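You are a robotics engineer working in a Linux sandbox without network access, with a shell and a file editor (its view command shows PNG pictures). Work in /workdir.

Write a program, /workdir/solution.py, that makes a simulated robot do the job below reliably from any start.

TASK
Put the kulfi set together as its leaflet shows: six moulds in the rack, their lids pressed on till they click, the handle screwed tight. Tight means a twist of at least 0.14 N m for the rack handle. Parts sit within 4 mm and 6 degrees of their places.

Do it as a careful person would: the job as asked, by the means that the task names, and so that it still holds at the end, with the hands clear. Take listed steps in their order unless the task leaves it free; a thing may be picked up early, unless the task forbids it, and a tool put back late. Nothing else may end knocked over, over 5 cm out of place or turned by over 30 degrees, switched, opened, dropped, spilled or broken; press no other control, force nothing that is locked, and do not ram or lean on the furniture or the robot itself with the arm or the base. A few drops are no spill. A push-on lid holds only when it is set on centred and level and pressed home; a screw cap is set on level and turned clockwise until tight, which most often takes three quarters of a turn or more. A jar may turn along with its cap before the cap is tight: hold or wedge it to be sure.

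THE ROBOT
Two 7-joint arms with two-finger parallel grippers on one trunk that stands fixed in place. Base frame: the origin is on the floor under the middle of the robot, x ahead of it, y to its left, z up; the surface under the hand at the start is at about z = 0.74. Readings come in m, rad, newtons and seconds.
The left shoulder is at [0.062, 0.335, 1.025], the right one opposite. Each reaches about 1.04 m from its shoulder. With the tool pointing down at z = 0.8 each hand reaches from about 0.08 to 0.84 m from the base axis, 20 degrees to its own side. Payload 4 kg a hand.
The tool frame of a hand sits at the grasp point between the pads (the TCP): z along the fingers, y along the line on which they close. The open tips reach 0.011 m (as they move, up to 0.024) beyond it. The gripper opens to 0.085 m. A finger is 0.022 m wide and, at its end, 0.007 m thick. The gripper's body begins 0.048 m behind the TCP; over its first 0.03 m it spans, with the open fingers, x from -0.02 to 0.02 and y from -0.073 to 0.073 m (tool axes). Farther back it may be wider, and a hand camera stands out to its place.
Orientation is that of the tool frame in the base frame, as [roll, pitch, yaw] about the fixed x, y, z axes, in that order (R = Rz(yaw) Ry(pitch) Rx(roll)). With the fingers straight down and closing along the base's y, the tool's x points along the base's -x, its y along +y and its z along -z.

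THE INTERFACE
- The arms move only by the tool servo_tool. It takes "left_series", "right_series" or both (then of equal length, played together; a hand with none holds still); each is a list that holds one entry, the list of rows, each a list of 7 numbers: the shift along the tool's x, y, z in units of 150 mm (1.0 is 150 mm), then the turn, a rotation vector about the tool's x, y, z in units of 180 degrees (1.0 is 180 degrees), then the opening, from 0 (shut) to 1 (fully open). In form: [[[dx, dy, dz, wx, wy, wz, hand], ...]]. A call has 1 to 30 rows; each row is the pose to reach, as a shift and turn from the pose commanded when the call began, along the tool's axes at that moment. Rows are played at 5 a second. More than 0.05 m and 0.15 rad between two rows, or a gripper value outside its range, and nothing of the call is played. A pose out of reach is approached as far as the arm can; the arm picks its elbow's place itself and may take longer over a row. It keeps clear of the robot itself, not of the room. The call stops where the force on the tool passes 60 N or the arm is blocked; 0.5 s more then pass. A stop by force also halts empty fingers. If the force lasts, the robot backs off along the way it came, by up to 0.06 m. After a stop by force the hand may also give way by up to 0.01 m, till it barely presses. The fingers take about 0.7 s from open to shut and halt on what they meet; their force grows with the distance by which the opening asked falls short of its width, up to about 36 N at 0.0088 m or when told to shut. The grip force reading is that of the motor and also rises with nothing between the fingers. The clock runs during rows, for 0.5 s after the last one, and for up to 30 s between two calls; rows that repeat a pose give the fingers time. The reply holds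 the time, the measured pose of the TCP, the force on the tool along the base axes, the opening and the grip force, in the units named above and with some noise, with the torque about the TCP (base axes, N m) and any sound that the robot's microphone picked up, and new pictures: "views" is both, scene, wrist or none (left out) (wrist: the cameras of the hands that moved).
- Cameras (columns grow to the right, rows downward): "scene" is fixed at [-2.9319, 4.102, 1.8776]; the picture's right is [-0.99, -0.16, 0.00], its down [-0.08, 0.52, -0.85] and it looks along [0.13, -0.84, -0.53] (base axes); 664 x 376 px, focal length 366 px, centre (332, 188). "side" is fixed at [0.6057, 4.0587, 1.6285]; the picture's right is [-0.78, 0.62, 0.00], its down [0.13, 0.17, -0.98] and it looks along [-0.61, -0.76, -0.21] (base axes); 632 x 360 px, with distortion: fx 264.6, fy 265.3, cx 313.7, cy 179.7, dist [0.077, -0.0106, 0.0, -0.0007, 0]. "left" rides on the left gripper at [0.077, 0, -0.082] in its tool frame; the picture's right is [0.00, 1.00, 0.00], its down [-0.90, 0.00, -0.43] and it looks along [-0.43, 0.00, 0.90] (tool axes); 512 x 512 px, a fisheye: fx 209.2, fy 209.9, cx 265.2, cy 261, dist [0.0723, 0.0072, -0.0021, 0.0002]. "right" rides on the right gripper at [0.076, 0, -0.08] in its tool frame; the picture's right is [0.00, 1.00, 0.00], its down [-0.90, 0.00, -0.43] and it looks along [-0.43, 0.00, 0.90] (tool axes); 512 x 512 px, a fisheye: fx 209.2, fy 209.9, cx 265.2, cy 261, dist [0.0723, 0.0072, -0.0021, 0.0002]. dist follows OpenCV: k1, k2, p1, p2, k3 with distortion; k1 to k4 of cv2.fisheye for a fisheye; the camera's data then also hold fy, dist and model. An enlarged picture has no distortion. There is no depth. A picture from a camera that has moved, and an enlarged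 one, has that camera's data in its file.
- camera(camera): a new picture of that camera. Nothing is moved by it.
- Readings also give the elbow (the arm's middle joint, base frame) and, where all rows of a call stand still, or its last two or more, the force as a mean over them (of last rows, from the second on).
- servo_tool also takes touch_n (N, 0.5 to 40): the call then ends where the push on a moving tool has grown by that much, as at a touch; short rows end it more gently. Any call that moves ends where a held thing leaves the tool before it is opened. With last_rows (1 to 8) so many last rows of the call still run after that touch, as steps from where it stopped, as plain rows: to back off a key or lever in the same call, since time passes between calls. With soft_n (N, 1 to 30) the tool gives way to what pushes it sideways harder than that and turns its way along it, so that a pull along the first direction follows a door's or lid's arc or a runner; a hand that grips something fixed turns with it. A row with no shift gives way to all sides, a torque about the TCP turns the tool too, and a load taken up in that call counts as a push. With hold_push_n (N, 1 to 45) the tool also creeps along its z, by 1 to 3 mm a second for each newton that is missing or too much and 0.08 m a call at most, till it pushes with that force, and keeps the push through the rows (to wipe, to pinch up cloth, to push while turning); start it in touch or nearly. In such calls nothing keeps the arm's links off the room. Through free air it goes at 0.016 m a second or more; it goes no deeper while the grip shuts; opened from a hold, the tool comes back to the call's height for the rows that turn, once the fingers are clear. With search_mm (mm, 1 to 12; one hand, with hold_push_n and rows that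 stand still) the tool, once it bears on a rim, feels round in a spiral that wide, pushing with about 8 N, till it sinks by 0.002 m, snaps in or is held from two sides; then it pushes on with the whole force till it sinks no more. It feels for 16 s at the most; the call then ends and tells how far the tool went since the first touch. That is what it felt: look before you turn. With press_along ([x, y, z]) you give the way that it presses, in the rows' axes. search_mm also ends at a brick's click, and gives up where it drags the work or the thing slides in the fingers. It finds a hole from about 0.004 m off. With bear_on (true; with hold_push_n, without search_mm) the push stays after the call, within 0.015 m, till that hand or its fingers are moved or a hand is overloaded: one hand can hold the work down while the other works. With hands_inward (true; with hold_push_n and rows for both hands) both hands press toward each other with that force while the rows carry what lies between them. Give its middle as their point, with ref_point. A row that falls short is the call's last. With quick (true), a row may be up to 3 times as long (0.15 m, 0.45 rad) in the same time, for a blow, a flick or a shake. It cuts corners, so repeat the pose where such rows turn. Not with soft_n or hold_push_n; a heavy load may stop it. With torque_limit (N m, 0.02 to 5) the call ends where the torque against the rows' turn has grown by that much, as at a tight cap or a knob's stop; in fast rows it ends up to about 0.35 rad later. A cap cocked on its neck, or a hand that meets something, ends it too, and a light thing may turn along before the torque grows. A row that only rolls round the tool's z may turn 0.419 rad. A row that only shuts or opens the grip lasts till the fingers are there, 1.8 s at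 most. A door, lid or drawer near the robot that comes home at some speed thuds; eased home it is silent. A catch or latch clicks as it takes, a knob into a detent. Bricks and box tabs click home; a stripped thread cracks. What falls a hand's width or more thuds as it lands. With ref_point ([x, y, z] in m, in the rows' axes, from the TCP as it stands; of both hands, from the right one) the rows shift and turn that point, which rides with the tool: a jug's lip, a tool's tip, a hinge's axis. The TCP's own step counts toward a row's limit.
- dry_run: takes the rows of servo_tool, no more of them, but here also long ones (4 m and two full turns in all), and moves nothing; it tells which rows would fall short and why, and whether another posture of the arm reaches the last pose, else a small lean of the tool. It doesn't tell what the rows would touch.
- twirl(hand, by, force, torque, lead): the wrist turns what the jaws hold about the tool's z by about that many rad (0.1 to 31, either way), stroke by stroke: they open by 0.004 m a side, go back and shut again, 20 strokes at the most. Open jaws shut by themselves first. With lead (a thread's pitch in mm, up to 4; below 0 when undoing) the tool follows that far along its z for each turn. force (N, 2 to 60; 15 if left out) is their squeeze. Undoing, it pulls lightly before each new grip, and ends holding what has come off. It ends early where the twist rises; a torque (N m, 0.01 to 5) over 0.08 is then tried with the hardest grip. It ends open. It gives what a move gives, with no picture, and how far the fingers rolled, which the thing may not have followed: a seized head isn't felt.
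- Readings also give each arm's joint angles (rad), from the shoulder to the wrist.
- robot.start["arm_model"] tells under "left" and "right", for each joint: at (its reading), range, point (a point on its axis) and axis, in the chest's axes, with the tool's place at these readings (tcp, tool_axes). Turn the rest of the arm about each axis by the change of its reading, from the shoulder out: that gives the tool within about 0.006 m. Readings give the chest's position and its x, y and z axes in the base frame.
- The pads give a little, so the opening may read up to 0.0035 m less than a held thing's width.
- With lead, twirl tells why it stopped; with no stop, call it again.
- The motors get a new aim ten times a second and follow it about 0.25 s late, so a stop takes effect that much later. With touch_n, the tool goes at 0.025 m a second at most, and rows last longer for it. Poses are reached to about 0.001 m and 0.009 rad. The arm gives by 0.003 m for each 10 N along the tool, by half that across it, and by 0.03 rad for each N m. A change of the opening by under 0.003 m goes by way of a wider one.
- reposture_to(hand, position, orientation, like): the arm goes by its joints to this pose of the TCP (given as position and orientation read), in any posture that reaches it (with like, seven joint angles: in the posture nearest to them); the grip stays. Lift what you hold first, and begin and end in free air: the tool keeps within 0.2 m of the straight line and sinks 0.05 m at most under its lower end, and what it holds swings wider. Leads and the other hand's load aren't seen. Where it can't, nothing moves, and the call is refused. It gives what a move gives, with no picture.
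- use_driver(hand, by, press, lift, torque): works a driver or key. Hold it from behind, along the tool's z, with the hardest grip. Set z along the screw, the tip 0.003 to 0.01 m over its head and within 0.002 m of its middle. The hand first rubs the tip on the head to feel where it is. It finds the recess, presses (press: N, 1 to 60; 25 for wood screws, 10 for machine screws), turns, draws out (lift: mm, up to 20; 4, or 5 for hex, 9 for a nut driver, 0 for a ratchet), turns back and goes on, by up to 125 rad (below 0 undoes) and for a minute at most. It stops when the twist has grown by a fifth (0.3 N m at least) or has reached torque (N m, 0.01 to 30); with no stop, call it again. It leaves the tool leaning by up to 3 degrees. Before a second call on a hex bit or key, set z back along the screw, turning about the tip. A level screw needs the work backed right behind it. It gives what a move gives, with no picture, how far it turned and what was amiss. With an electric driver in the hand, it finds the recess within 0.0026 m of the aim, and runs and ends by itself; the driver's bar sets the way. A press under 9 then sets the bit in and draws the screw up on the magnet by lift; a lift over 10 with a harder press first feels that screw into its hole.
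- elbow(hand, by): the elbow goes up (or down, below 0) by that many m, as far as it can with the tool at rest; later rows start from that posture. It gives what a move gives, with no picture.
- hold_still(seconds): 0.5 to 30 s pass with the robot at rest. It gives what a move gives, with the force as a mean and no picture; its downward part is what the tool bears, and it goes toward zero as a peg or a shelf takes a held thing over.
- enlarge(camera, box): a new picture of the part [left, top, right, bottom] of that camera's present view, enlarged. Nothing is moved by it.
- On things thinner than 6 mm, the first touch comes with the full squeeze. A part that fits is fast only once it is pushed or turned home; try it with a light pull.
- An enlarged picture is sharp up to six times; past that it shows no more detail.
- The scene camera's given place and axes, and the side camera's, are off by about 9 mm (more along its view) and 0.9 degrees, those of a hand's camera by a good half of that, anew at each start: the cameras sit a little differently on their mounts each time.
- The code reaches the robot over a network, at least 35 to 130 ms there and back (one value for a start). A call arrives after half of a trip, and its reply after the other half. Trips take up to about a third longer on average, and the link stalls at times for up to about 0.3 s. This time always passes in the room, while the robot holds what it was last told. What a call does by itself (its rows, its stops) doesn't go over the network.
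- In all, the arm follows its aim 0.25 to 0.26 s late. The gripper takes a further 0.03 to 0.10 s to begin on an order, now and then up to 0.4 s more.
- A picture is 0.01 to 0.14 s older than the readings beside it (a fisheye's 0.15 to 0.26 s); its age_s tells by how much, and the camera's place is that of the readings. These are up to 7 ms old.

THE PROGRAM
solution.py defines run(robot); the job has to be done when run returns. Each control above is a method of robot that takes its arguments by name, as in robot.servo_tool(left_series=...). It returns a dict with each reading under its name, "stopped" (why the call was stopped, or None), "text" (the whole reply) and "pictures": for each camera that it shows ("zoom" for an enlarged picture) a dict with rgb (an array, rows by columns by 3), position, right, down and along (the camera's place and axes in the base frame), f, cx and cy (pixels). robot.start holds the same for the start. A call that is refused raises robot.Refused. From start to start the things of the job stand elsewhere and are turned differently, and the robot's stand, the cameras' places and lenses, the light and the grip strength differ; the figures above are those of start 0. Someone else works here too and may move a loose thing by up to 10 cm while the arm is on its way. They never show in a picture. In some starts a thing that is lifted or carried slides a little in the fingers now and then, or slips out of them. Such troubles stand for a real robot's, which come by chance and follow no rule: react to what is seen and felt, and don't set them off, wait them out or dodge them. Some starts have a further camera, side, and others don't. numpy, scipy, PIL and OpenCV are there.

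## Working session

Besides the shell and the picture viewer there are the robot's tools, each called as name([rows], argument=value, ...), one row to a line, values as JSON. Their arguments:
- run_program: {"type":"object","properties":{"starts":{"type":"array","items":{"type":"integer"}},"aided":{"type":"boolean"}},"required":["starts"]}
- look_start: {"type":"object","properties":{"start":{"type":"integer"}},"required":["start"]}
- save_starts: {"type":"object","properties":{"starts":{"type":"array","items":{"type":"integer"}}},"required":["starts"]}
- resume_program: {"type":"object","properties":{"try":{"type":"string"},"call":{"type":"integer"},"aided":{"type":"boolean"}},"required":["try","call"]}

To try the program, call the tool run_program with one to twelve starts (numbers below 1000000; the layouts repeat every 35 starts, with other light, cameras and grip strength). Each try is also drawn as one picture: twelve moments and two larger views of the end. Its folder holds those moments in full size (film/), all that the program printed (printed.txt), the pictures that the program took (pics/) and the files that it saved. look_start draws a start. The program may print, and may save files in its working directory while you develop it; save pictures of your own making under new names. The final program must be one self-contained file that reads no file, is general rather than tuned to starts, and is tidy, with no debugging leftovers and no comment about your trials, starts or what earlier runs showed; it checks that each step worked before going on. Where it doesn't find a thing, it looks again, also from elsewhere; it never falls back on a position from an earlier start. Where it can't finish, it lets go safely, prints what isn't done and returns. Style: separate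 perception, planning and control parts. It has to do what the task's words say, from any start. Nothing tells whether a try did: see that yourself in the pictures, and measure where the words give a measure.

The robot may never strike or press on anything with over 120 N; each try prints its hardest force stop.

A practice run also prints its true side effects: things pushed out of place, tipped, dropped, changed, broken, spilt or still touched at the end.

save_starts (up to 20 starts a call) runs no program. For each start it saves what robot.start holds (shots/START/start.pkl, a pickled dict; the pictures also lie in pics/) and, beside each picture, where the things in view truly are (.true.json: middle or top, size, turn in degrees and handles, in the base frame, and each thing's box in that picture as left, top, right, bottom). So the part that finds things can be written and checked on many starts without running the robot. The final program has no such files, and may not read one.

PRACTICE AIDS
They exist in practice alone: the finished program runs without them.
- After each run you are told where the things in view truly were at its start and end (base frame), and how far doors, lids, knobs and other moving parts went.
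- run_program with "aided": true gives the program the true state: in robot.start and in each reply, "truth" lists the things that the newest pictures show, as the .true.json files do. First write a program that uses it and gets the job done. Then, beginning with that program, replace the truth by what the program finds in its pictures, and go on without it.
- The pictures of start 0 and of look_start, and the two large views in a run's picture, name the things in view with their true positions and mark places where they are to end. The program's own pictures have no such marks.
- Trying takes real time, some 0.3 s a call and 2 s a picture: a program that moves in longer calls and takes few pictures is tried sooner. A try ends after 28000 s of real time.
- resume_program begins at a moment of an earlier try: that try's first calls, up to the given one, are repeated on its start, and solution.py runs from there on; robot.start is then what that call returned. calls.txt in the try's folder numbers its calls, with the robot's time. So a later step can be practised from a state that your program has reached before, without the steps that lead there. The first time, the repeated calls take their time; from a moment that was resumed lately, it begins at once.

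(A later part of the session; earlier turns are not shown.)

```bash
cd /workdir && cat src/20_view.py
```

```text
# ======================================================================================
# Perception
# ======================================================================================

class View:
    """A picture of a hand's camera. The mount is that camera's error: a shift and a turn in its own axes."""

    def __init__(self, picture, mount, tool, width, table=None, load=None):
        self.picture, self.tool, self.width, self.load = picture, tool, width, load
        self.image = cv2.GaussianBlur(picture["rgb"].astype(np.float32), (0, 0), 0.7)
        self.remount(mount)
        self.table = self.table_colour() if table is None else table

    def remount(self, mount):
        stated = Pose(np.array(self.picture["position"]),
                      np.stack([self.picture[k] for k in ("right", "down", "along")], 1))
        self.camera = stated @ Pose(mount[:3], turn(mount[3:]))
        self.eye, self.mount = self.camera.p, mount
        return self

    def project(self, points):
        return project(self.picture, (points - self.eye) @ self.camera.R)

    def sample(self, pixels, image=None):
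        pixels = pixels.astype(np.float32)
        return cv2.remap(self.image if image is None else image, pixels[..., 0], pixels[..., 1],
                         cv2.INTER_LINEAR, borderMode=cv2.BORDER_REPLICATE)

    def table_colour(self):
        """The logarithm of the table's colour round the camera's foot."""
        points = np.stack(np.meshgrid(*[np.linspace(-0.3, 0.3, 40)] * 2, [0]), -1)[:, :, 0] + [*self.eye[:2], TABLE]
        use = self.shows(points) & (points[..., 0] > 0.32) & (points[..., 1] > -0.46)
        return np.median(np.log(self.sample(self.project(points))[use] + 4), 0)

    def tone(self, points):
        """Brightness, redness and blueness against the table's, for a sheet of points."""
        red, green, blue = np.moveaxis(np.log(self.sample(self.project(points)) + 4) - self.table, 2, 0)
        return np.dstack([(red + green + blue) / 3, red - green, blue - (red + green) / 2]).astype(np.float32)

    def shows(self, points, margin=0.001):
        """Which points lie inside the picture and not behind the gripper or its load."""
        pixels = self.project(points)
        rows, columns = self.image.shape[:2]
        seen = (pixels.min(-1) > 3) & (pixels[..., 0] < columns - 4) & (pixels[..., 1] < rows - 4)
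        if "dist" in self.picture:
            seen &= np.linalg.norm(pixels - [self.picture["cx"], self.picture["cy"]], axis=-1) < 0.475 * columns
        to_tool = self.tool.inverse()
        eye = to_tool.place(self.eye)
        rays = to_tool.place(points) - eye
        rays = np.where(np.abs(rays) < 1e-9, 1e-9, rays)
        for box in finger_boxes(self.width):
            a, b = (box[0::2] - margin - eye) / rays, (box[1::2] + margin - eye) / rays
            enter, leave = np.minimum(a, b).max(-1), np.maximum(a, b).min(-1)
            seen &= (enter > np.minimum(leave, 1)) | (leave < 0)
        for piece in self.load.moved(self.tool).pieces(12) if self.load else []:
            seen &= ~hidden_by(self, hull_of(self, piece), points, 0.006)
        return seen


def project(lens, points):
    """Pixels of points that are given in the camera's own axes."""
    if "dist" in lens:
        radius = np.maximum(np.hypot(points[..., 0], points[..., 1]), 1e-9)
        angle = np.arctan2(radius, points[..., 2])
        scale = angle * np.polyval([*lens["dist"][::-1], 1], angle ** 2) / radius
    else:
        scale = 1 / np.maximum(points[..., 2], 1e-3)
    focal = [lens["f"], lens.get("fy", lens["f"])]
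    return points[..., :2] * scale[..., None] * focal + [lens["cx"] - 0.5, lens["cy"] - 0.5]


# ---------------------------------------------------------------- outlines of the parts

def hull_of(view, points):
    """The corners of the outline of a convex set of points, in order."""
    toward = axes_from(points.mean(0) - view.eye, np.array([0.6, 0.7, 0.4]))
    local = (points - view.eye) @ toward
    flat = (local[:, :2] / np.maximum(local[:, 2:], 1e-3)).astype(np.float32)
    return points[cv2.convexHull(flat, returnPoints=False)[:, 0]]


def hidden_by(view, hull, points, slack):
    """Which points lie behind that outline, or less than the slack beside it."""
    rays, corners = points - view.eye, hull - view.eye
    walls = unit(np.cross(corners, np.roll(corners, -1, 0)))
    walls *= np.sign(walls @ corners.mean(0))[:, None]
    return (rays @ walls.T).min(-1) > -slack


def strung(corners, spacing):
    """Evenly spaced points along a closed polygon, and its direction at each."""
    sides = np.roll(corners, -1, 0) - corners
    ends = np.cumsum(np.linalg.norm(sides, axis=1))
    at = np.arange(spacing / 2, ends[-1], spacing)
    k = np.searchsorted(ends, at)
    ahead = unit(sides[k])
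    return corners[k] + sides[k] - (ends[k] - at)[:, None] * ahead, ahead


def circle(part, offset, radius, spacing):
    count = int(2 * np.pi * radius / spacing)
    out = level(np.arange(count) * 2 * np.pi / count) @ part.pose.R.T
    return part.pose.place(offset) + radius * out, np.cross(part.pose.axis, out), out


def outline(view, parts, covers=(), spacing=0.002):
    """The edges of these parts that the view should show: points, and the edge's direction at each."""
    pieces = [(part, piece) for part in [*parts, *covers] for piece in part.pieces(96 if part.kind == "rack" else 48)]
    hulls = [hull_of(view, piece) for _, piece in pieces]
    found = []
    for k, (part, piece) in enumerate(pieces):
        if part not in parts:
            continue
        plate = part.kind == "rack" and np.ptp(piece[:, 0]) > PLATE_RADIUS
        edges = [strung(hulls[k], spacing * (2 if plate else 1))]
        if part.kind == "mould" and (view.eye - part.along(MOULD_LENGTH)) @ part.pose.axis > 0.02:
            points, ahead, _ = circle(part, MOULD_LENGTH * UP, MOULD_RADIUS - 0.0002, spacing)
            inner = hidden_by(view, hulls[k], points, -0.002)
            edges.append((points[inner], ahead[inner]))
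        if plate:
            for hole in range(6):
                points, ahead, out = circle(part, hole_offset(hole) + PLATE_HEIGHT * UP, HOLE_RADIUS, spacing)
                sharp = (unit(view.eye - points) * out).sum(1) > -0.1
                edges.append((points[sharp], ahead[sharp]))
        points, ahead = (np.vstack(column) for column in zip(*edges))
        seen = view.shows(points)
        for j, (other, other_piece) in enumerate(pieces):
            if j == k:
                continue
            behind = hidden_by(view, hulls[j], points, 0.0007)
            if other.kind == "rack":
                behind &= points[:, 2] < other_piece[:, 2].max() + 0.003
            elif part.kind == "rack" or (part.kind, other.kind) == ("mould", "lid"):
                behind &= points[:, 2] < other_piece[:, 2].max()
            elif other is not part:
                behind &= np.linalg.norm(other.middle - view.eye) < np.linalg.norm(part.middle - view.eye)
            seen &= ~behind
        found.append((points[seen], ahead[seen]))
    return tuple(np.vstack(column) for column in zip(*found))


# ---------------------------------------------------------------- fitting outlines to edges

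class EdgeSearch:
    """The edges that a picture has across an outline, up to so many pixels to either side of it."""

    def __init__(self, view, points, ahead, reach):
        self.pixels = view.project(points)
        tangents = unit(view.project(points + 1e-4 * ahead) - self.pixels)
        self.normals = tangents[:, ::-1] * [1, -1]
        steps = np.arange(-np.ceil(reach) - 1.5, np.ceil(reach) + 1.6, 0.5)
        lines = self.pixels[:, None] + steps[:, None] * self.normals[:, None]
        strips = np.stack([view.sample(lines + s * tangents[:, None]) for s in (-1.5, 0, 1.5)])
        colours = strips.mean(0)
        across = np.linalg.norm(colours[:, 3:] - colours[:, :-3], axis=2) / 1.5
        lengthwise = np.linalg.norm(strips[2] - strips[0], axis=2)[:, 1:-2] / 3
        contrast = across / (0.02 * colours.mean(2)[:, 1:-2] + 1.5)
        before, here, after = across[:, :-2], across[:, 1:-1], across[:, 2:]
        peak = (here >= before) & (here > after) & (here > 1.5 * lengthwise[:, 1:-1])
        self.steps = steps[2:-3] + 0.25
        self.offsets = self.steps + 0.25 * (before - after) / np.minimum(before - 2 * here + after, -1e-6)
        self.strength = peak * (contrast ** 2 / (contrast ** 2 + 1))[:, 1:-1]

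    def votes(self, shifts, blur):
        """The support for each row of shifts, a shift being a number of pixels for each point."""
        near = np.zeros_like(self.strength)
        for step in np.arange(-int(4 * blur), int(4 * blur) + 1):
            near = np.maximum(near, np.roll(self.strength, step, 1) * np.exp(-0.5 * (step / 2 / blur) ** 2))
        index = np.rint((shifts - self.steps[0]) * 2).astype(int)
        inside = (index >= 0) & (index < len(self.steps))
        return (near[np.arange(len(near)), np.clip(index, 0, len(self.steps) - 1)] * inside).sum(1)

    def nearest(self, blur):
        """For each point the offset of its best edge, and a weight for it."""
        weights = self.strength * np.exp(-0.5 * (self.steps / blur) ** 2)
        rows, best = np.arange(len(weights)), weights.argmax(1)
        return np.where(weights.max(1) > 0, self.offsets[rows, best], 0), weights[rows, best]


def fit(views, parts, play, axes=np.eye(3), pivot=None, covers=()):
    """Moves the parts, as one body, onto the edges in the views.

    The play tells how far they may be off: three shifts and three turns in the given axes, about the pivot.
    Returns the moved parts and the share of their outline that lies on edges.
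    """
    play = np.asarray(play, float)
    free = np.flatnonzero(play)
    basis = (np.kron(np.eye(2), axes) * play)[:, free]
    pivot = parts[0].middle if pivot is None else pivot
    random = np.random.default_rng(0)
    total, support = np.zeros(len(free)), 0.0
    for span in (1, 0.6, 0.3, 0.12, 0, 0, 0):
        searches, slopes = [], []
        for view in views:
            points, ahead = outline(view, parts, covers)
            if len(points) < 12:
                continue
            moves = basis[:3].T[:, None] + np.cross(basis[3:].T[:, None], points - pivot)
            drift = (view.project(points + 1e-3 * moves) - view.project(points)) / 1e-3
            reach = min(60, 3 + span * np.linalg.norm(drift, axis=(0, 2)).max())
            searches.append(EdgeSearch(view, points, ahead, reach))
            slopes.append((drift * searches[-1].normals).sum(2))
        if not searches:
            return parts, 0.0
        J = np.hstack(slopes)
        if span:
            tries = np.vstack([np.zeros(len(free)), random.uniform(-span, span, (3000, len(free)))])
            blur = max(0.8, span * np.abs(J).mean() * 0.06 * len(free))
            votes = sum(search.votes(tries @ slope, blur) for search, slope in zip(searches, slopes))
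            step = tries[(votes / J.shape[1] - 0.01 * ((total + tries) ** 2).sum(1)).argmax()]
        else:
            offsets, weights = np.hstack([search.nearest(1.0) for search in searches])
            step = np.linalg.solve((J * weights) @ J.T + 4 * np.eye(len(free)), (J * weights) @ offsets - 4 * total)
            support = weights.mean()
        total += step
        move = basis @ step
        parts = [replace(part, pose=part.pose.turned(move[3:], pivot).shifted(move[:3])) for part in parts]
        pivot = pivot + move[:3]
    return parts, support
```

```bash
cd /workdir && cat src/25_find.py
```

```text
def calibrate(views, rack):
    """The camera's mount that makes all these views of the bare rack agree, and the poorest view's support."""
    def rack_at(x):
        return standing("rack", *x[:3])

    def misses(x):
        rows = [np.sqrt(weights) * ((view.remount(x[3:]).project(rack_at(x).pose.place(local)) - edges) * normals).sum(1)
                for view, (local, edges, normals, weights) in zip(views, matches)]
        return np.concatenate([*rows, x[3:] / np.repeat([0.005, 0.01], 3)])

    x = np.r_[rack.pose.p[:2], heading_of(rack.pose.R[:, 0]), np.zeros(6)]
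    racks = [fit([view.remount(x[3:])], [rack], [0.02, 0.02, 0, 0, 0, 0.08])[0] for view in views]
    racks = [fit([view], seen, [0.003, 0.003, 0.012, 0.02, 0.02, 0.03])[0][0] for view, seen in zip(views, racks)]
    for _ in range(3):
        matches = []
        for view, seen in zip(views, racks):
            points, ahead = outline(view, [seen])
            search = EdgeSearch(view, points, ahead, 3)
            offsets, weights = search.nearest(1.2)
            matches.append((seen.pose.inverse().place(points), search.pixels + offsets[:, None] * search.normals,
                            search.normals, weights))
        x = least_squares(misses, x, x_scale=1e-3, loss="soft_l1", f_scale=0.5).x
        misses(x)
        racks = [rack_at(x)] * len(views)
    return x[3:], rack_at(x), min(match[3].mean() for match in matches)


# ---------------------------------------------------------------- the table seen from above

CELL = 0.002
GRID = np.stack(np.meshgrid(np.arange(0.16, 1.08, CELL), np.arange(-0.72, 0.50, CELL), indexing="ij"), -1)


class TopView:
    """Views laid flat at some height and blended; the steeper a view looks down on a cell, the more it counts."""

    def __init__(self, views, height):
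        points = np.dstack([GRID, np.full(GRID.shape[:2], TABLE + height)])
        weights = []
        for view in views:
            shown = cv2.erode(view.shows(points[::4, ::4], 0.005).astype(np.uint8), None)
            shown = cv2.resize(shown, GRID.shape[1::-1], interpolation=cv2.INTER_NEAREST)
            weights.append(shown * unit(view.eye - points)[..., 2] ** 6)
        self.weights = np.array(weights, np.float32)
        self.tones = np.array([view.tone(points) for view in views])
        self.tone = self.blend(self.tones)

    def blend(self, layers):
        return (self.weights[..., None] * layers).sum(0) / (self.weights.sum(0)[..., None] + 0.005)

    @cached_property
    def edges(self):
        """The edges' directions as unit vectors of the doubled angle, shorter where an edge is faint."""
        along_x, along_y = (np.array([cv2.Sobel(tone, -1, *order) / 8 for tone in self.tones]) for order in ((0, 1), (1, 0)))
        doubled = np.stack([(along_x ** 2 - along_y ** 2).sum(3), 2 * (along_x * along_y).sum(3)], 3)
        return self.blend(doubled / ((along_x ** 2 + along_y ** 2).sum(3, keepdims=True) + 0.03 ** 2))


def peaks(score, floor, count, apart):
    """The cells of the highest peaks of a map."""
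    high = (score == ndimage.maximum_filter(score, int(apart / CELL))) & (score > floor)
    return [tuple(cell) for cell in np.argwhere(high)[np.argsort(-score[high])[:count]]]


def plan_of(part):
    """A part's edges as they are seen from far above: points and directions."""
    rings = []
    for piece in part.pieces(36):
        corners = cv2.convexHull(piece[:, :2].astype(np.float32), returnPoints=False)[:, 0]
        rings.append(strung(piece[corners] * [1, 1, 0], 0.001))
    return tuple(np.vstack(column) for column in zip(*rings))


def at_cells(layer, points):
    """A map's values under these points."""
    cells = np.rint((points[..., :2] - GRID[0, 0]) / CELL).astype(int).clip(0, np.array(GRID.shape[:2]) - 1)
    return layer[cells[..., 0], cells[..., 1]]


def match_plan(edges, plan, step, span):
    """For each cell, how well the plan matches the edges there at the best of some headings, and that heading."""
    best, best_heading = np.full(GRID.shape[:2], -1.0), np.zeros(GRID.shape[:2])
    for heading in np.radians(np.arange(-span / 2, span / 2, step)):
        points, ahead = (column @ turn(heading * UP).T for column in plan)
        cells = np.rint(points[:, :2] / CELL).astype(int)
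        half = np.abs(cells).max(0) + 2
        stencil = np.zeros((*(2 * half + 1), 2), np.float32)
        doubled = np.stack([ahead[:, 1] ** 2 - ahead[:, 0] ** 2, -2 * ahead[:, 0] * ahead[:, 1]], 1)
        np.add.at(stencil, tuple((cells + half).T), doubled / len(points))
        stencil = cv2.GaussianBlur(stencil, (0, 0), 0.6)
        score = sum(cv2.filter2D(edges[..., k], -1, stencil[..., k], borderType=cv2.BORDER_CONSTANT) for k in (0, 1))
        best_heading[score > best] = heading
        best = np.maximum(best, score)
    return best, best_heading


def match_circle(top, radius):
    return match_plan(top.edges, circle(standing("rack", 0, 0), np.zeros(3), radius, 0.001)[:2], 1, 1)[0]


def steepest(views, point, count=2):
    """The views that look down on the point most steeply, among those that show it."""
    shown = [view for view in views if view.shows(point[None], 0.004)[0]]
    return sorted(shown, key=lambda view: -unit(view.eye - point)[2])[:count]


def find_wall(views):
    """The y of the dark seam where the table meets the wall on the right, or None."""
    top = TopView(views, 0)
    seam = ndimage.gaussian_filter(top.tone[..., 0], (3, 1.5), order=(0, 2))
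    seam += 0.2 * ndimage.gaussian_filter(top.tone[..., 2], (3, 3), order=(0, 1))
    seam[ndimage.minimum_filter(top.weights.sum(0), 9) < 0.02] = 0
    rows = (GRID[:, 0, 0] > 0.3) & (GRID[:, 0, 0] < 0.75)
    score = np.median(ndimage.maximum_filter1d(seam[rows], 3, axis=1), axis=0) * (GRID[0, :, 1] < -0.35)
    return GRID[0, score.argmax(), 1] if score.max() > 0.002 else None


def find_leaflet(views):
    """The leaflet's pose, from the straight edge of its foot with bare table before it and paper behind, or None."""
    top = TopView(views, 0.003)
    along = np.arange(-LEAFLET_WIDTH / 2, LEAFLET_WIDTH / 2, 0.001)[:, None] * NORTH
    score, heading = match_plan(top.edges, (along, np.tile(NORTH, (len(along), 1))), 1, 20)
    paper = ndimage.uniform_filter(top.tone[..., 2].clip(0, 0.15), (7, int(LEAFLET_WIDTH / CELL)))
    score *= (np.roll(paper, -7, 0) - np.roll(paper, 9, 0)).clip(0) * (np.abs(GRID[..., 0] - 0.8) < 0.2) * (GRID[..., 1] < 0.2)
    cells = peaks(score, 0.01, 1, 0.05)
    return Pose(np.array([*GRID[cells[0]], TABLE]), turn(heading[cells[0]] * UP)) if cells else None


def on_leaflet(leaflet, points):
    """Which of these points lie where the leaflet stands or where it hides the table."""
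    if leaflet is None:
        return np.zeros(points.shape[:-1], bool)
    x, y, _ = np.moveaxis(leaflet.inverse().place(points), -1, 0)
    return (x > -0.008) & (np.abs(y) < LEAFLET_WIDTH / 2 + 0.01 + 0.15 * x)


# ---------------------------------------------------------------- finding the parts

LID_TINTS = {"green": (-0.36, -0.39), "yellow": (0.16, -1.1), "pink": (0.53, 0.1)}
SET = {"mould": 6, "green lid": 2, "yellow lid": 2, "pink lid": 2, "handle": 1}
SEEN = 0.38    # a part counts as seen where this share of its outline lies on edges


def likeness(tone, colour):
    """How much of a lid's tint a tone has: 1 for all of it, and less than 0 for another hue."""
    tint = np.array(LID_TINTS[colour])
    along = tone[..., 1:] @ tint / (tint @ tint)
    return along.clip(max=1) - 2 * np.abs(tone[..., 1:] @ [tint[1], -tint[0]]) / (tint @ tint) / along.clip(1)


def looks_like(views, part):
    """Whether the tones inside a part's outline are those of its kind: evenly tinted, black or grey."""
    points = part.pieces(16)[0]
    points = points.mean(0) + 0.55 * (points - points.mean(0))
    tones = [view.tone(points[None])[0][view.shows(points)] for view in views]
    tones = max(tones, key=len)
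    if len(tones) < 8:
        return False
    low, tone, high = np.percentile(tones, [20, 50, 80], axis=0)
    if part.kind == "lid":
        return likeness(tone, part.colour) > 0.15 and high[0] - low[0] < (0.35 if part.pose.axis[2] > 0.9 else 1)
    return abs(tone[1]) < 0.2 and tone[2] > (0.04 if part.kind == "handle" else -0.12)


def refit(views, part, reach, covers=()):
    """The part as it rests within that reach of where it was, and its support, which is 0 if it looks wrong."""
    spin = 0 if abs(part.pose.axis[2]) > 0.9 else 25 * reach
    (part,), support = fit(views, [part], [reach, reach, 0, 0, 0, spin], covers=covers)
    return part, support * looks_like(views, part)


def refit_load(view, load):
    """The load as the fingers really hold it, or None."""
    tool, pivot = view.tool, view.tool.place(0.013 * UP)
    view = View(view.picture, view.mount, tool, view.width, view.table)
    tries = []
    for shift, swing in ((0.004, 0.08), (0.01, 0.4)):
        (part,), _ = fit([view], [load.moved(tool)], [shift, 0.001, shift, 0.02, swing, 0.02], tool.R, pivot)
        tries.append(fit([view], [part], [0.002, 0.001, 0.002, 0.02, 0.05, 0.02], tool.R, pivot))
        if tries[-1][1] > 0.7:
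            break
    (part,), support = max(tries, key=lambda pair: pair[1])
    print("   load", round(support, 2), ((part.moved(tool.inverse()).pose.p - load.pose.p) * 1000).round(1), np.degrees(part.moved(tool.inverse()).pose.axis - load.pose.axis).round(1))  # dev
    return part.moved(tool.inverse()) if support > SEEN else None


def refit_rack(views, rack, reach):
    """The rack within that reach of where it was, and its support."""
    parts, _ = fit(views, rack.parts(), [reach, reach, 0, 0, 0, 10 * reach], pivot=rack.plate.pose.p)
    (plate,), support = fit(views, parts[:1], [0.001, 0.001, 0, 0, 0, 0.01], covers=parts[1:])
    return Rack(plate, rack.holes, rack.handle and parts[-1]), support


def find_rack(views):
    """The rack with what its holes hold, as the view shows it that shows it best, or None."""
    found = []
    for view in views:
        plate, mouth = TopView([view], PLATE_HEIGHT), TopView([view], MOULD_SEAT + MOULD_LENGTH)
        rim = match_circle(plate, PLATE_RADIUS)
        cells = peaks(rim, 0.15, 2, 0.05)
        if not cells:
            continue
        maps = [ndimage.maximum_filter(match_circle(top, radius), 3)
                for top, radius in ((plate, HOLE_RADIUS), (mouth, MOULD_RADIUS))]
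        maps += [1.2 * ndimage.uniform_filter((likeness(mouth.tone, colour) > 0.2) * 1.0, 17) * (mouth.weights[0] > 0)
                 for colour in COLOURS]
        for cell, heading in product(cells, np.radians(np.arange(-30, 30, 1.5))):
            draft = standing("rack", *GRID[cell], heading)
            scores = np.array([at_cells(layer, draft.pose.place(hole_offset(np.arange(6)))) for layer in maps])
            holes = tuple(("", "mould", *COLOURS)[k] for k in scores.argmax(0))
            found.append((rim[cell] * scores.max(0).mean(), view, Rack(draft, holes)))
    quality, view, rack = max(found, key=lambda entry: entry[0], default=(0, None, None))
    print("   rack quality", round(quality, 2), rack and rack.holes)  # dev
    return refit_rack([view], rack, 0.004)[0] if quality > 0.08 else None


def drafts_by_plan(top, shape, span, floor, count):
    """Likely places of a shape, which is a part that rests at the origin."""
    score, heading = match_plan(top.edges, plan_of(shape), min(10, span), span)
    return [shape.moved(Pose(np.array([*GRID[cell], 0]), turn(heading[cell] * UP)))
            for cell in peaks(score, floor, count, 0.014)]


def lid_drafts(top):
    for colour in COLOURS:
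        patches = ndimage.gaussian_filter((likeness(top.tone, colour) > 0.2) * 1.0, 5)
        for cell in peaks(patches, 0.25, 8, 0.04):
            yield standing("lid", *GRID[cell], colour=colour)


def foreign(tone):
    """Where a tone isn't that of the table, in light or in shade."""
    return (np.abs(tone[..., 1]) > 0.12) | (tone[..., 2] > 0.08) | (tone[..., 2] < -0.25)


def stands_alone(top, part):
    """Whether there is bare table round most of the part."""
    points, _ = plan_of(part)
    ring = points + 0.014 * unit(points - points.mean(0))
    return np.mean(~foreign(at_cells(top.tone, ring)) & (at_cells(top.weights.sum(0), ring) > 0.02)) > 0.5


def overlap(part, other):
    a, b = np.array(posts_of(part)), np.array(posts_of(other))
    return (np.linalg.norm(a[:, None, :2] - b[:, :2], axis=2) < a[:, None, 2] + b[:, 2] - 0.006).any()


def missing(scene, loads):
    """How many parts of each name are neither in the scene nor in a hand."""
    names = [part.name for part in [*scene.parts(), *loads]]
    return {name: count - names.count(name) for name, count in SET.items() if count > names.count(name)}


def find_loose(views, scene, loads):
    """The parts that lie or stand on the table, as many as the set has left."""
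    low, high = TopView(views, 0.012), TopView(views, HANDLE_LENGTH - 0.004)
    wanted = missing(replace(scene, loose=[]), loads)
    drafts = [*lid_drafts(low), *drafts_by_plan(high, standing("handle", 0, 0), 1, 0.1, 40),
              *drafts_by_plan(low, lying("handle", 0, 0, 0), 360, 0.3, 10),
              *drafts_by_plan(low, lying("mould", 0, 0, 0), 360, 0.22, 60)]
    found = []
    for draft in drafts:
        seen = steepest(views, draft.middle)
        if (draft.name in wanted and seen and not on_leaflet(scene.leaflet, draft.middle)
                and not overlap(draft, scene.rack.plate) and stands_alone(low, draft) and looks_like(seen, draft)):
            found.append(refit(seen, draft, 0.005, scene.rack.parts()))
    loose = []
    for part, support in sorted(found, key=lambda pair: -pair[1]):
        if support > 0.45 and wanted[part.name] and not any(overlap(part, other) for other in loose):
            wanted[part.name] -= 1
            loose.append(part)
    return loose


def find_clutter(views, scene):
    """Places (x, y, top) of all else that stands near the parts; it is taken to be as high as the pan support."""
    top = TopView(views, 0.005)
    points = np.dstack([GRID, np.full(GRID.shape[:2], TABLE + 0.005)])[::5, ::5]
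    weights = top.weights[:, ::5, ::5].copy()
    for view, weight in zip(views, weights):
        for piece in [piece for part in scene.parts() for piece in part.pieces(16)]:
            footed = np.vstack([piece, piece * [1, 1, 0] + TABLE * UP])
            weight[hidden_by(view, hull_of(view, footed), points, 0.01)] = 0
    odd = np.array([cv2.dilate(foreign(tone).astype(np.uint8), None)[::5, ::5] for tone in ndimage.median_filter(top.tones, (1, 3, 3, 1))])
    there = ((weights * odd).sum(0) > 0.6 * weights.sum(0) + 0.01) & (points[..., 1] > scene.wall + 0.02)
    there &= ~on_leaflet(scene.leaflet, points)
    there &= np.min([np.linalg.norm(points - part.middle, axis=2) for part in scene.parts()], 0) < 0.2
    rays = np.array([view.eye for view in views])[weights.argmax(0)[there]] - points[there]
    return np.vstack([points[there] + rays / rays[:, 2:] * rise for rise in (0.015, 0.055)])
```

```bash
cd /workdir && cat src/30_plan.py
```

```text
# ======================================================================================
# Planning
# ======================================================================================

TRAVEL_FLOOR = TABLE + 0.11    # on its way, a hand and its load stay above all that stands on the table
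CAMERA_IN_TOOL, SIGHT_IN_TOOL = np.array([0.077, 0, -0.082]), unit([-0.27, 0, 0.96])
MAST = np.array([0.02, 0.0, 0.09, 1.6])
NEAREST_LEAFLET, NEAREST_WALL = 0.80, -0.48    # assumed until they have been seen


class Kinematics:
    """An arm as the robot describes it. Postures come in rows of seven joint angles."""

    def __init__(self, model, chest):
        self.at, self.limits = np.array(model["at"]), np.array(model["range"])
        self.axes, self.points = unit(model["axis"]), np.array(model["point"]) + chest
        self.tool = Pose(np.array(model["tcp"]) + chest, Rotation.from_matrix(np.array(model["tool_axes"]).T).as_matrix())
        tcp, self.stretched, points, axes = (column[0] for column in self.forward(np.zeros((1, 7))))
        self.signs, self.shoulder = np.sign(axes.sum(1)), points[1]
        self.upper_arm, self.forearm, self.hand = np.diff([*points[[1, 3, 5], 2], tcp[2]])

    def forward(self, q):
        """For each posture the tool's place and axes, and each joint's place and axis."""
        spins = turn(((q - self.at)[..., None] * self.axes).reshape(-1, 3)).reshape(-1, 7, 3, 3)
        R, shift = np.tile(np.eye(3), (len(q), 1, 1)), np.zeros((len(q), 3))
        points, axes = [], []
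        for j in range(7):
            points.append(R @ self.points[j] + shift)
            axes.append(R @ self.axes[j])
            R = R @ spins[:, j]
            shift = points[-1] - R @ self.points[j]
        return R @ self.tool.p + shift, R @ self.tool.R, np.stack(points, 1), np.stack(axes, 1)

    def pose(self, posture):
        return Pose(*(column[0] for column in self.forward(posture[None])[:2]))

    def settle(self, q, pose):
        """The postures in which the robot's own servo would reach that nearby pose, and their misses."""
        for _ in range(4):
            p, R, points, axes = self.forward(q)
            J = np.concatenate([np.cross(axes, p[:, None] - points), axes], 2)
            miss = np.hstack([pose.p - p, Rotation.from_matrix(pose.R @ R.transpose(0, 2, 1)).as_rotvec()])
            q = q + (J @ np.linalg.solve(J.transpose(0, 2, 1) @ J + 1e-5 * np.eye(6), miss[..., None]))[..., 0]
        return q, np.abs(miss).max(1)

    def reaches(self, pose):
        span = np.linalg.norm(pose.p - self.hand * pose.axis - self.shoulder)
        return 0.27 < span < self.upper_arm + self.forearm - 0.012

    def postures(self, pose):
        """Postures that come close to the pose, with the elbow swung to various sides."""
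        def euler(M, sign):
            return np.stack([np.arctan2(sign * M[:, 1, 2], sign * M[:, 0, 2]), sign * np.arccos(M[:, 2, 2].clip(-1, 1)),
                             np.arctan2(sign * M[:, 2, 1], -sign * M[:, 2, 0])], 1)

        if not self.reaches(pose):
            return np.zeros((0, 7))
        line = pose.p - self.hand * pose.axis - self.shoulder
        span, swivels = np.linalg.norm(line), np.linspace(-1.25, 1.25, 10)
        lift = np.arccos((self.upper_arm ** 2 + span ** 2 - self.forearm ** 2) / (2 * self.upper_arm * span))
        upper = (np.sin(lift) * level(swivels) + np.cos(lift) * UP) @ axes_from(line, UP).T
        fore = unit(line - self.upper_arm * upper)
        hinge = unit(np.cross(upper, fore))
        shoulder = np.stack([np.cross(hinge, upper), hinge, upper], 2)
        wrist = np.stack([np.cross(hinge, fore), hinge, fore], 1) @ pose.R @ self.stretched.T
        bend = np.arccos((upper * fore).sum(1))
        q = np.vstack([np.column_stack([euler(shoulder, 1), bend, euler(wrist, sign)]) for sign in (1, -1)]) * self.signs
        return q[self.slack(q) > 0.1]

    def slack(self, q):
        return np.minimum(q - self.limits[:, 0], self.limits[:, 1] - q).min(-1)

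    def balls(self, q):
        """Balls that cover the arm from the shoulder to the gripper's base: their middles and radii."""
        p, R, points, _ = self.forward(q)
        knots = [points[:, 1], points[:, 3], points[:, 5], p - 0.19 * R[:, :, 2]]
        middles = [a + share * (b - a) for a, b, count in zip(knots, knots[1:], (7, 6, 3))
                   for share in np.arange(1, count + 1) / count]
        return np.stack(middles, 1), np.repeat([0.07, 0.08, 0.054, 0.06, 0.048], [6, 1, 5, 1, 3])

    def envelope(self, q):
        """Balls (x, y, z, radius) that cover the whole arm with its hand, however that is rolled."""
        p, R, _, _ = self.forward(q)
        hand = [(p + depth * R[:, :, 2], radius) for depth, radius in ((0, 0.035), (-0.06, 0.075), (-0.12, 0.105))]
        middles, radii = self.balls(q)
        base = [(self.shoulder[None] - drop * UP, 0.07) for drop in (0, 0.1, 0.2)]
        return np.vstack([np.column_stack([middle, np.full(len(middle), radius)])
                          for middle, radius in [*zip(middles.transpose(1, 0, 2), radii), *hand, *base]])


@lru_cache
def hand_points(width):
    """Points on the surface of a hand that is open to that width, in the tool frame."""
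    points = []
    for box in np.vstack([finger_boxes(width), WRIST_BOXES]):
        low, high = box[0::2], box[1::2]
        grid = np.array(list(product(*[np.linspace(a, b, int((b - a) / 0.014) + 2) for a, b in zip(low, high)])))
        points.append(grid[((grid == low) | (grid == high)).any(1)])
    return np.vstack(points)


class Space:
    """What an arm has to keep clear of: the things of the scene, the mast and some balls of the other arm."""

    def __init__(self, scene, balls, without=None):
        clutter = np.insert(scene.clutter, 2, 0.008, axis=1)
        self.posts = np.vstack([MAST, clutter, *[posts_of(part) for part in scene.parts() if part is not without]])
        self.wall = NEAREST_WALL if scene.wall is None else scene.wall - 0.004
        self.leaflet, self.balls = scene.leaflet, balls

    def gaps(self, points):
        """The distance of each point from the nearest thing above the table; negative inside of one."""
        flat = points.reshape(-1, 3)
        low, high = flat.min(0), flat.max(0)
        x, y, z = self.leaflet.inverse().place(flat).T if self.leaflet else (flat - [NEAREST_LEAFLET, 0, TABLE]).T
        beside = np.abs(y) - (LEAFLET_WIDTH / 2 if self.leaflet else np.inf)
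        gap = np.maximum.reduce([z * np.sin(LEAFLET_LEAN) - x * np.cos(LEAFLET_LEAN), beside, z - LEAFLET_HEIGHT])
        gap = np.minimum(gap, flat[:, 1] - self.wall)
        posts = self.posts[(np.linalg.norm(self.posts[:, :2] - self.posts[:, :2].clip(low[:2], high[:2]), axis=1)
                            < self.posts[:, 2] + 0.08) & (self.posts[:, 3] > low[2] - 0.08)]
        for x, y, radius, top in posts:
            gap = np.minimum(gap, np.maximum(np.hypot(flat[:, 0] - x, flat[:, 1] - y) - radius, flat[:, 2] - top))
        near = np.linalg.norm(self.balls[:, :3] - self.balls[:, :3].clip(low, high), axis=1) < self.balls[:, 3] + 0.1
        for *middle, radius in self.balls[near]:
            gap = np.minimum(gap, np.linalg.norm(flat - middle, axis=1) - radius - 0.02)
        return gap.reshape(points.shape[:-1])


@dataclass(eq=False)
class Approach:
    """A way to bring the tool to a goal: by the joints to the hover, and from there in straight lines."""
    goal: Pose
    hover: Pose
    cost: float
    posture: np.ndarray = None
    choice: object = None


class Planner:
    """Plans for one arm, from its present posture, with a hand that is open to some width and may carry a load."""

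    def __init__(self, kinematics, posture, space, width, load=None):
        self.kinematics, self.posture, self.space = kinematics, posture, space
        self.hand = hand_points(round(width, 3))
        self.carried = np.vstack([self.hand, *load.pieces(12)]) if load else self.hand

    def hand_gap(self, tool):
        points = tool.place(self.hand)
        return self.space.gaps(points).min() if points[:, 2].min() > TABLE + 0.0005 else -1.0

    def arm_gaps(self, q):
        middles, radii = self.kinematics.balls(q)
        return (np.minimum(self.space.gaps(middles), middles[..., 2] - TABLE - 0.09) - radii).min(1)

    def strain(self, q):
        """How awkward postures are: far from here, twisted, near a limit or a stretched joint, or near a thing."""
        return (0.15 * np.abs(q - self.posture).max(1) + 0.04 * (q[:, 0::2] ** 2).sum(1)
                + 0.05 / self.kinematics.slack(q).clip(0.02) + (0.3 - np.abs(q[:, 5])).clip(0)
                + 0.006 / self.arm_gaps(q).clip(0.0005))

    def raised(self, tool):
        return tool.shifted(UP * max(0, TRAVEL_FLOOR + 0.012 - tool.place(self.carried)[:, 2].min()))

    def follow(self, q, poses):
        """The postures after straight moves through these poses, and which of them stay clear all the way."""
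        good = np.ones(len(q), bool)
        for start, end in zip(poses, poses[1:]):
            count = int(max(np.linalg.norm(end.p - start.p) / 0.04, start.angle_to(end) / 0.2)) + 1
            for share in np.arange(1, count + 1) / count:
                pose = start.toward(end, share)
                q, miss = self.kinematics.settle(q, pose)
                good &= (miss < 0.001) & (self.kinematics.slack(q) > 0.06) & (self.arm_gaps(q) > 0)
                good &= self.hand_gap(pose) > 0.0005
        return q, good

    def can_follow(self, poses):
        return self.follow(self.posture[None], [self.kinematics.pose(self.posture), *poses])[1][0]

    def approaches(self, goals, stand_off=0.0):
        """The workable approaches to goals that come as (tool pose, cost, choice), the cheapest first."""
        drafts = []
        for goal, cost, choice in goals:
            hover = self.raised(goal.shifted(-stand_off * goal.axis))
            if not (self.kinematics.reaches(goal) and self.kinematics.reaches(hover)):
                continue
            gap, q = self.hand_gap(goal), self.kinematics.postures(goal)
            if gap > 0.0025 and len(q):
                drafts.append(Approach(goal, hover, cost + 0.003 / gap + self.strain(q).min(), choice=choice))
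        for draft in sorted(drafts, key=lambda draft: draft.cost):
            at_goal, _ = self.kinematics.settle(self.kinematics.postures(draft.goal), draft.goal)
            at_hover, good = self.follow(at_goal, [draft.goal, draft.hover])
            good &= (self.arm_gaps(at_goal) > 0.005) & (self.arm_gaps(at_hover) > 0.005)
            if good.any():
                yield replace(draft, posture=at_hover[good][(self.strain(at_goal) + self.strain(at_hover))[good].argmin()])

    def best(self, goals, stand_off=0.0):
        return next(self.approaches(goals, stand_off), None)

    def room(self, q):
        """How much more room than it needs for travelling the arm has in each posture."""
        p, R, _, _ = self.kinematics.forward(q)
        points = p[:, None] + self.carried[::3] @ R.transpose(0, 2, 1)
        hand = np.minimum(self.space.gaps(points) - 0.012, points[..., 2] - TRAVEL_FLOOR).min(1)
        return np.minimum(hand, self.arm_gaps(q) - 0.005)

    def route(self, goal, random):
        """Postures that lead to that one, each in a straight line of the joints from the last, or None."""
        def line(a, b):
            return np.linspace(a, b, 3 + int(np.abs(b - a).sum() / 0.08))

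        def length(way):
            return np.abs(np.diff([self.posture, *way], axis=0)).max(1).sum() + 0.4 * len(way)

        def legs(a, b):
            """The robot only keeps to the joints' line where the tool stays near its own straight line."""
            p = self.kinematics.forward(line(a, b))[0]
            stray = np.linalg.norm(p - np.linspace(p[0], p[-1], len(p)), axis=1).max()
            if stray < 0.12 and p[:, 2].min() > min(p[0, 2], p[-1, 2]) - 0.03:
                return [b]
            return legs(a, (a + b) / 2) + legs((a + b) / 2, b)

        ends = np.array([self.posture, goal])
        least = min(0, *(np.maximum(self.room(ends), [-1, -0.012]) - 0.001))
        lifted = [self.kinematics.settle(end[None], self.kinematics.pose(end).shifted([-0.02, 0, 0.06]))[0][0]
                  for end in ends]
        vias = [ends.mean(0) + random.normal(0, spread, 7) for spread in np.linspace(0.1, 0.8, 150)]
        ways = [[*first, *middle, *last, goal] for first in ([], lifted[:1]) for last in ([], lifted[1:])
                for middle in [[], *[[via] for via in vias]]]
        verdicts = {}
        for way in sorted(ways, key=length):
            pairs = list(zip([self.posture, *way], way))
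            for a, b in pairs:
                key = (a.tobytes(), b.tobytes())
                if key not in verdicts:
                    verdicts[key] = self.kinematics.slack(b) > 0.05 and self.room(line(a, b)).min() >= least
                if not verdicts[key]:
                    break
            else:
                return [leg for a, b in pairs for leg in legs(a, b)]
        return None


# ---------------------------------------------------------------- goals for the tool

def leaning(heading, lean, roll=0.0):
    """Tool axes with the fingers leaning from straight down toward that heading; unrolled, the camera is on top."""
    fingers = np.sin(lean) * level(heading) - np.cos(lean) * UP
    return axes_from(fingers, level(heading) + UP * np.sin(lean)) @ turn(roll * UP)


def viewpoint(target, axes, distance):
    return Pose(target - axes @ (CAMERA_IN_TOOL + distance * SIGHT_IN_TOOL), axes)


def viewpoints(target, distance, slant_cost=3.0):
    """Goals from which the camera sees the target; those that look straight down cost least."""
    for heading, lean, roll in product(np.radians(range(-90, 91, 30)), np.radians([0, 15, 30, 45]), (-0.7, 0, 0.7)):
        axes = leaning(heading, lean, roll)
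        yield viewpoint(target, axes, distance), slant_cost * (1 + (axes @ SIGHT_IN_TOOL)[2]), None


def varied_approaches(planner, target, count):
    """Approaches to views of the target that differ as much as can be in direction, roll and distance."""
    easy = [approach for distance in (0.23, 0.29)
            for approach, _ in zip(planner.approaches(viewpoints(target, distance, 0.5)), range(36))]
    chosen = sorted(easy, key=lambda approach: approach.cost)[:1]
    easy = [approach for approach in easy if np.abs(approach.posture - chosen[0].posture).max() < 1.7]
    while easy and len(chosen) < count:
        chosen.append(max(easy, key=lambda approach: min(
            approach.goal.angle_to(other.goal) + np.arccos(0.9999 * approach.goal.axis @ other.goal.axis)
            + 3 * np.linalg.norm(approach.goal.p - other.goal.p) for other in chosen)))
    return chosen


@dataclass(frozen=True)
class Grasp:
    """How a kind of part is held. A slant is the angle between the fingers and the part's axis, seen from its top."""
    height: float
    width: float
    wide: float
    ajar: float
    slants: tuple
    best_slant: float


GRASPS = {
    "mould": Grasp(0.076, 0.0337, 0.054, 0.043, (48, 56, 62, 68, 74, 80), 64),
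    "lid": Grasp(0.0075, 0.0426, 0.062, 0.051, (-20, -10, 0, 10, 20, 28, 36, 45), 5),
    "handle": Grasp(0.074, 0.0315, 0.056, 0.046, (-20, -10, 0, 10, 20, 28, 36, 45, 56, 68), 5),
}
SPINS = np.radians(np.arange(0, 360, 15))


def grip_on(part, slant, closing):
    """The tool's pose for gripping the part along that line, raised where the fingertips would meet the ground."""
    grasp = GRASPS[part.kind]
    axes = axes_from(part.pose.axis, np.cross(part.pose.axis, closing)) @ leaning(0.0, np.radians(slant))
    tool = Pose(part.along(grasp.height) - 0.013 * axes[:, 2], axes)
    tips = tool.place([[x, y, fingertip(grasp.width)] for x in (-0.011, 0.011)
                       for y in (-grasp.wide / 2 - 0.008, grasp.wide / 2 + 0.008)])
    ground = min(piece[:, 2].min() for piece in part.pieces(12))
    return tool.shifted(UP * max(0, ground + 0.002 - tips[:, 2].min()))


def pick_goals(part, slant):
    for closing in level(SPINS) @ axes_from(part.pose.axis, UP + 0.001 * EAST).T:
        tool = grip_on(part, slant, closing)
        if tool.axis[2] < -0.55 and abs(closing[2]) < 0.3:
            yield tool, np.radians(slant - GRASPS[part.kind].best_slant) ** 2 + 2 * abs(closing[2]), slant


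def tool_for(load, place):
    """The tool's pose that brings a load, given in the tool frame, to a place."""
    return place.pose @ load.pose.inverse()


def place_goals(load, places):
    """Goals for places that come as (part, cost, choice); the load may be spun about its axis."""
    for (place, cost, choice), spin in product(places, SPINS):
        tool = tool_for(load, replace(place, pose=place.pose @ Pose(np.zeros(3), turn(spin * UP))))
        if tool.axis[2] < -0.1:
            yield tool, cost, choice


def corrected(goal, load, place):
    """The pose nearest to the goal that brings the load to the place."""
    axes = axes_from(place.pose.axis, goal.R @ load.pose.R[:, 0])
    return tool_for(load, replace(place, pose=Pose(place.pose.p, axes)))
```

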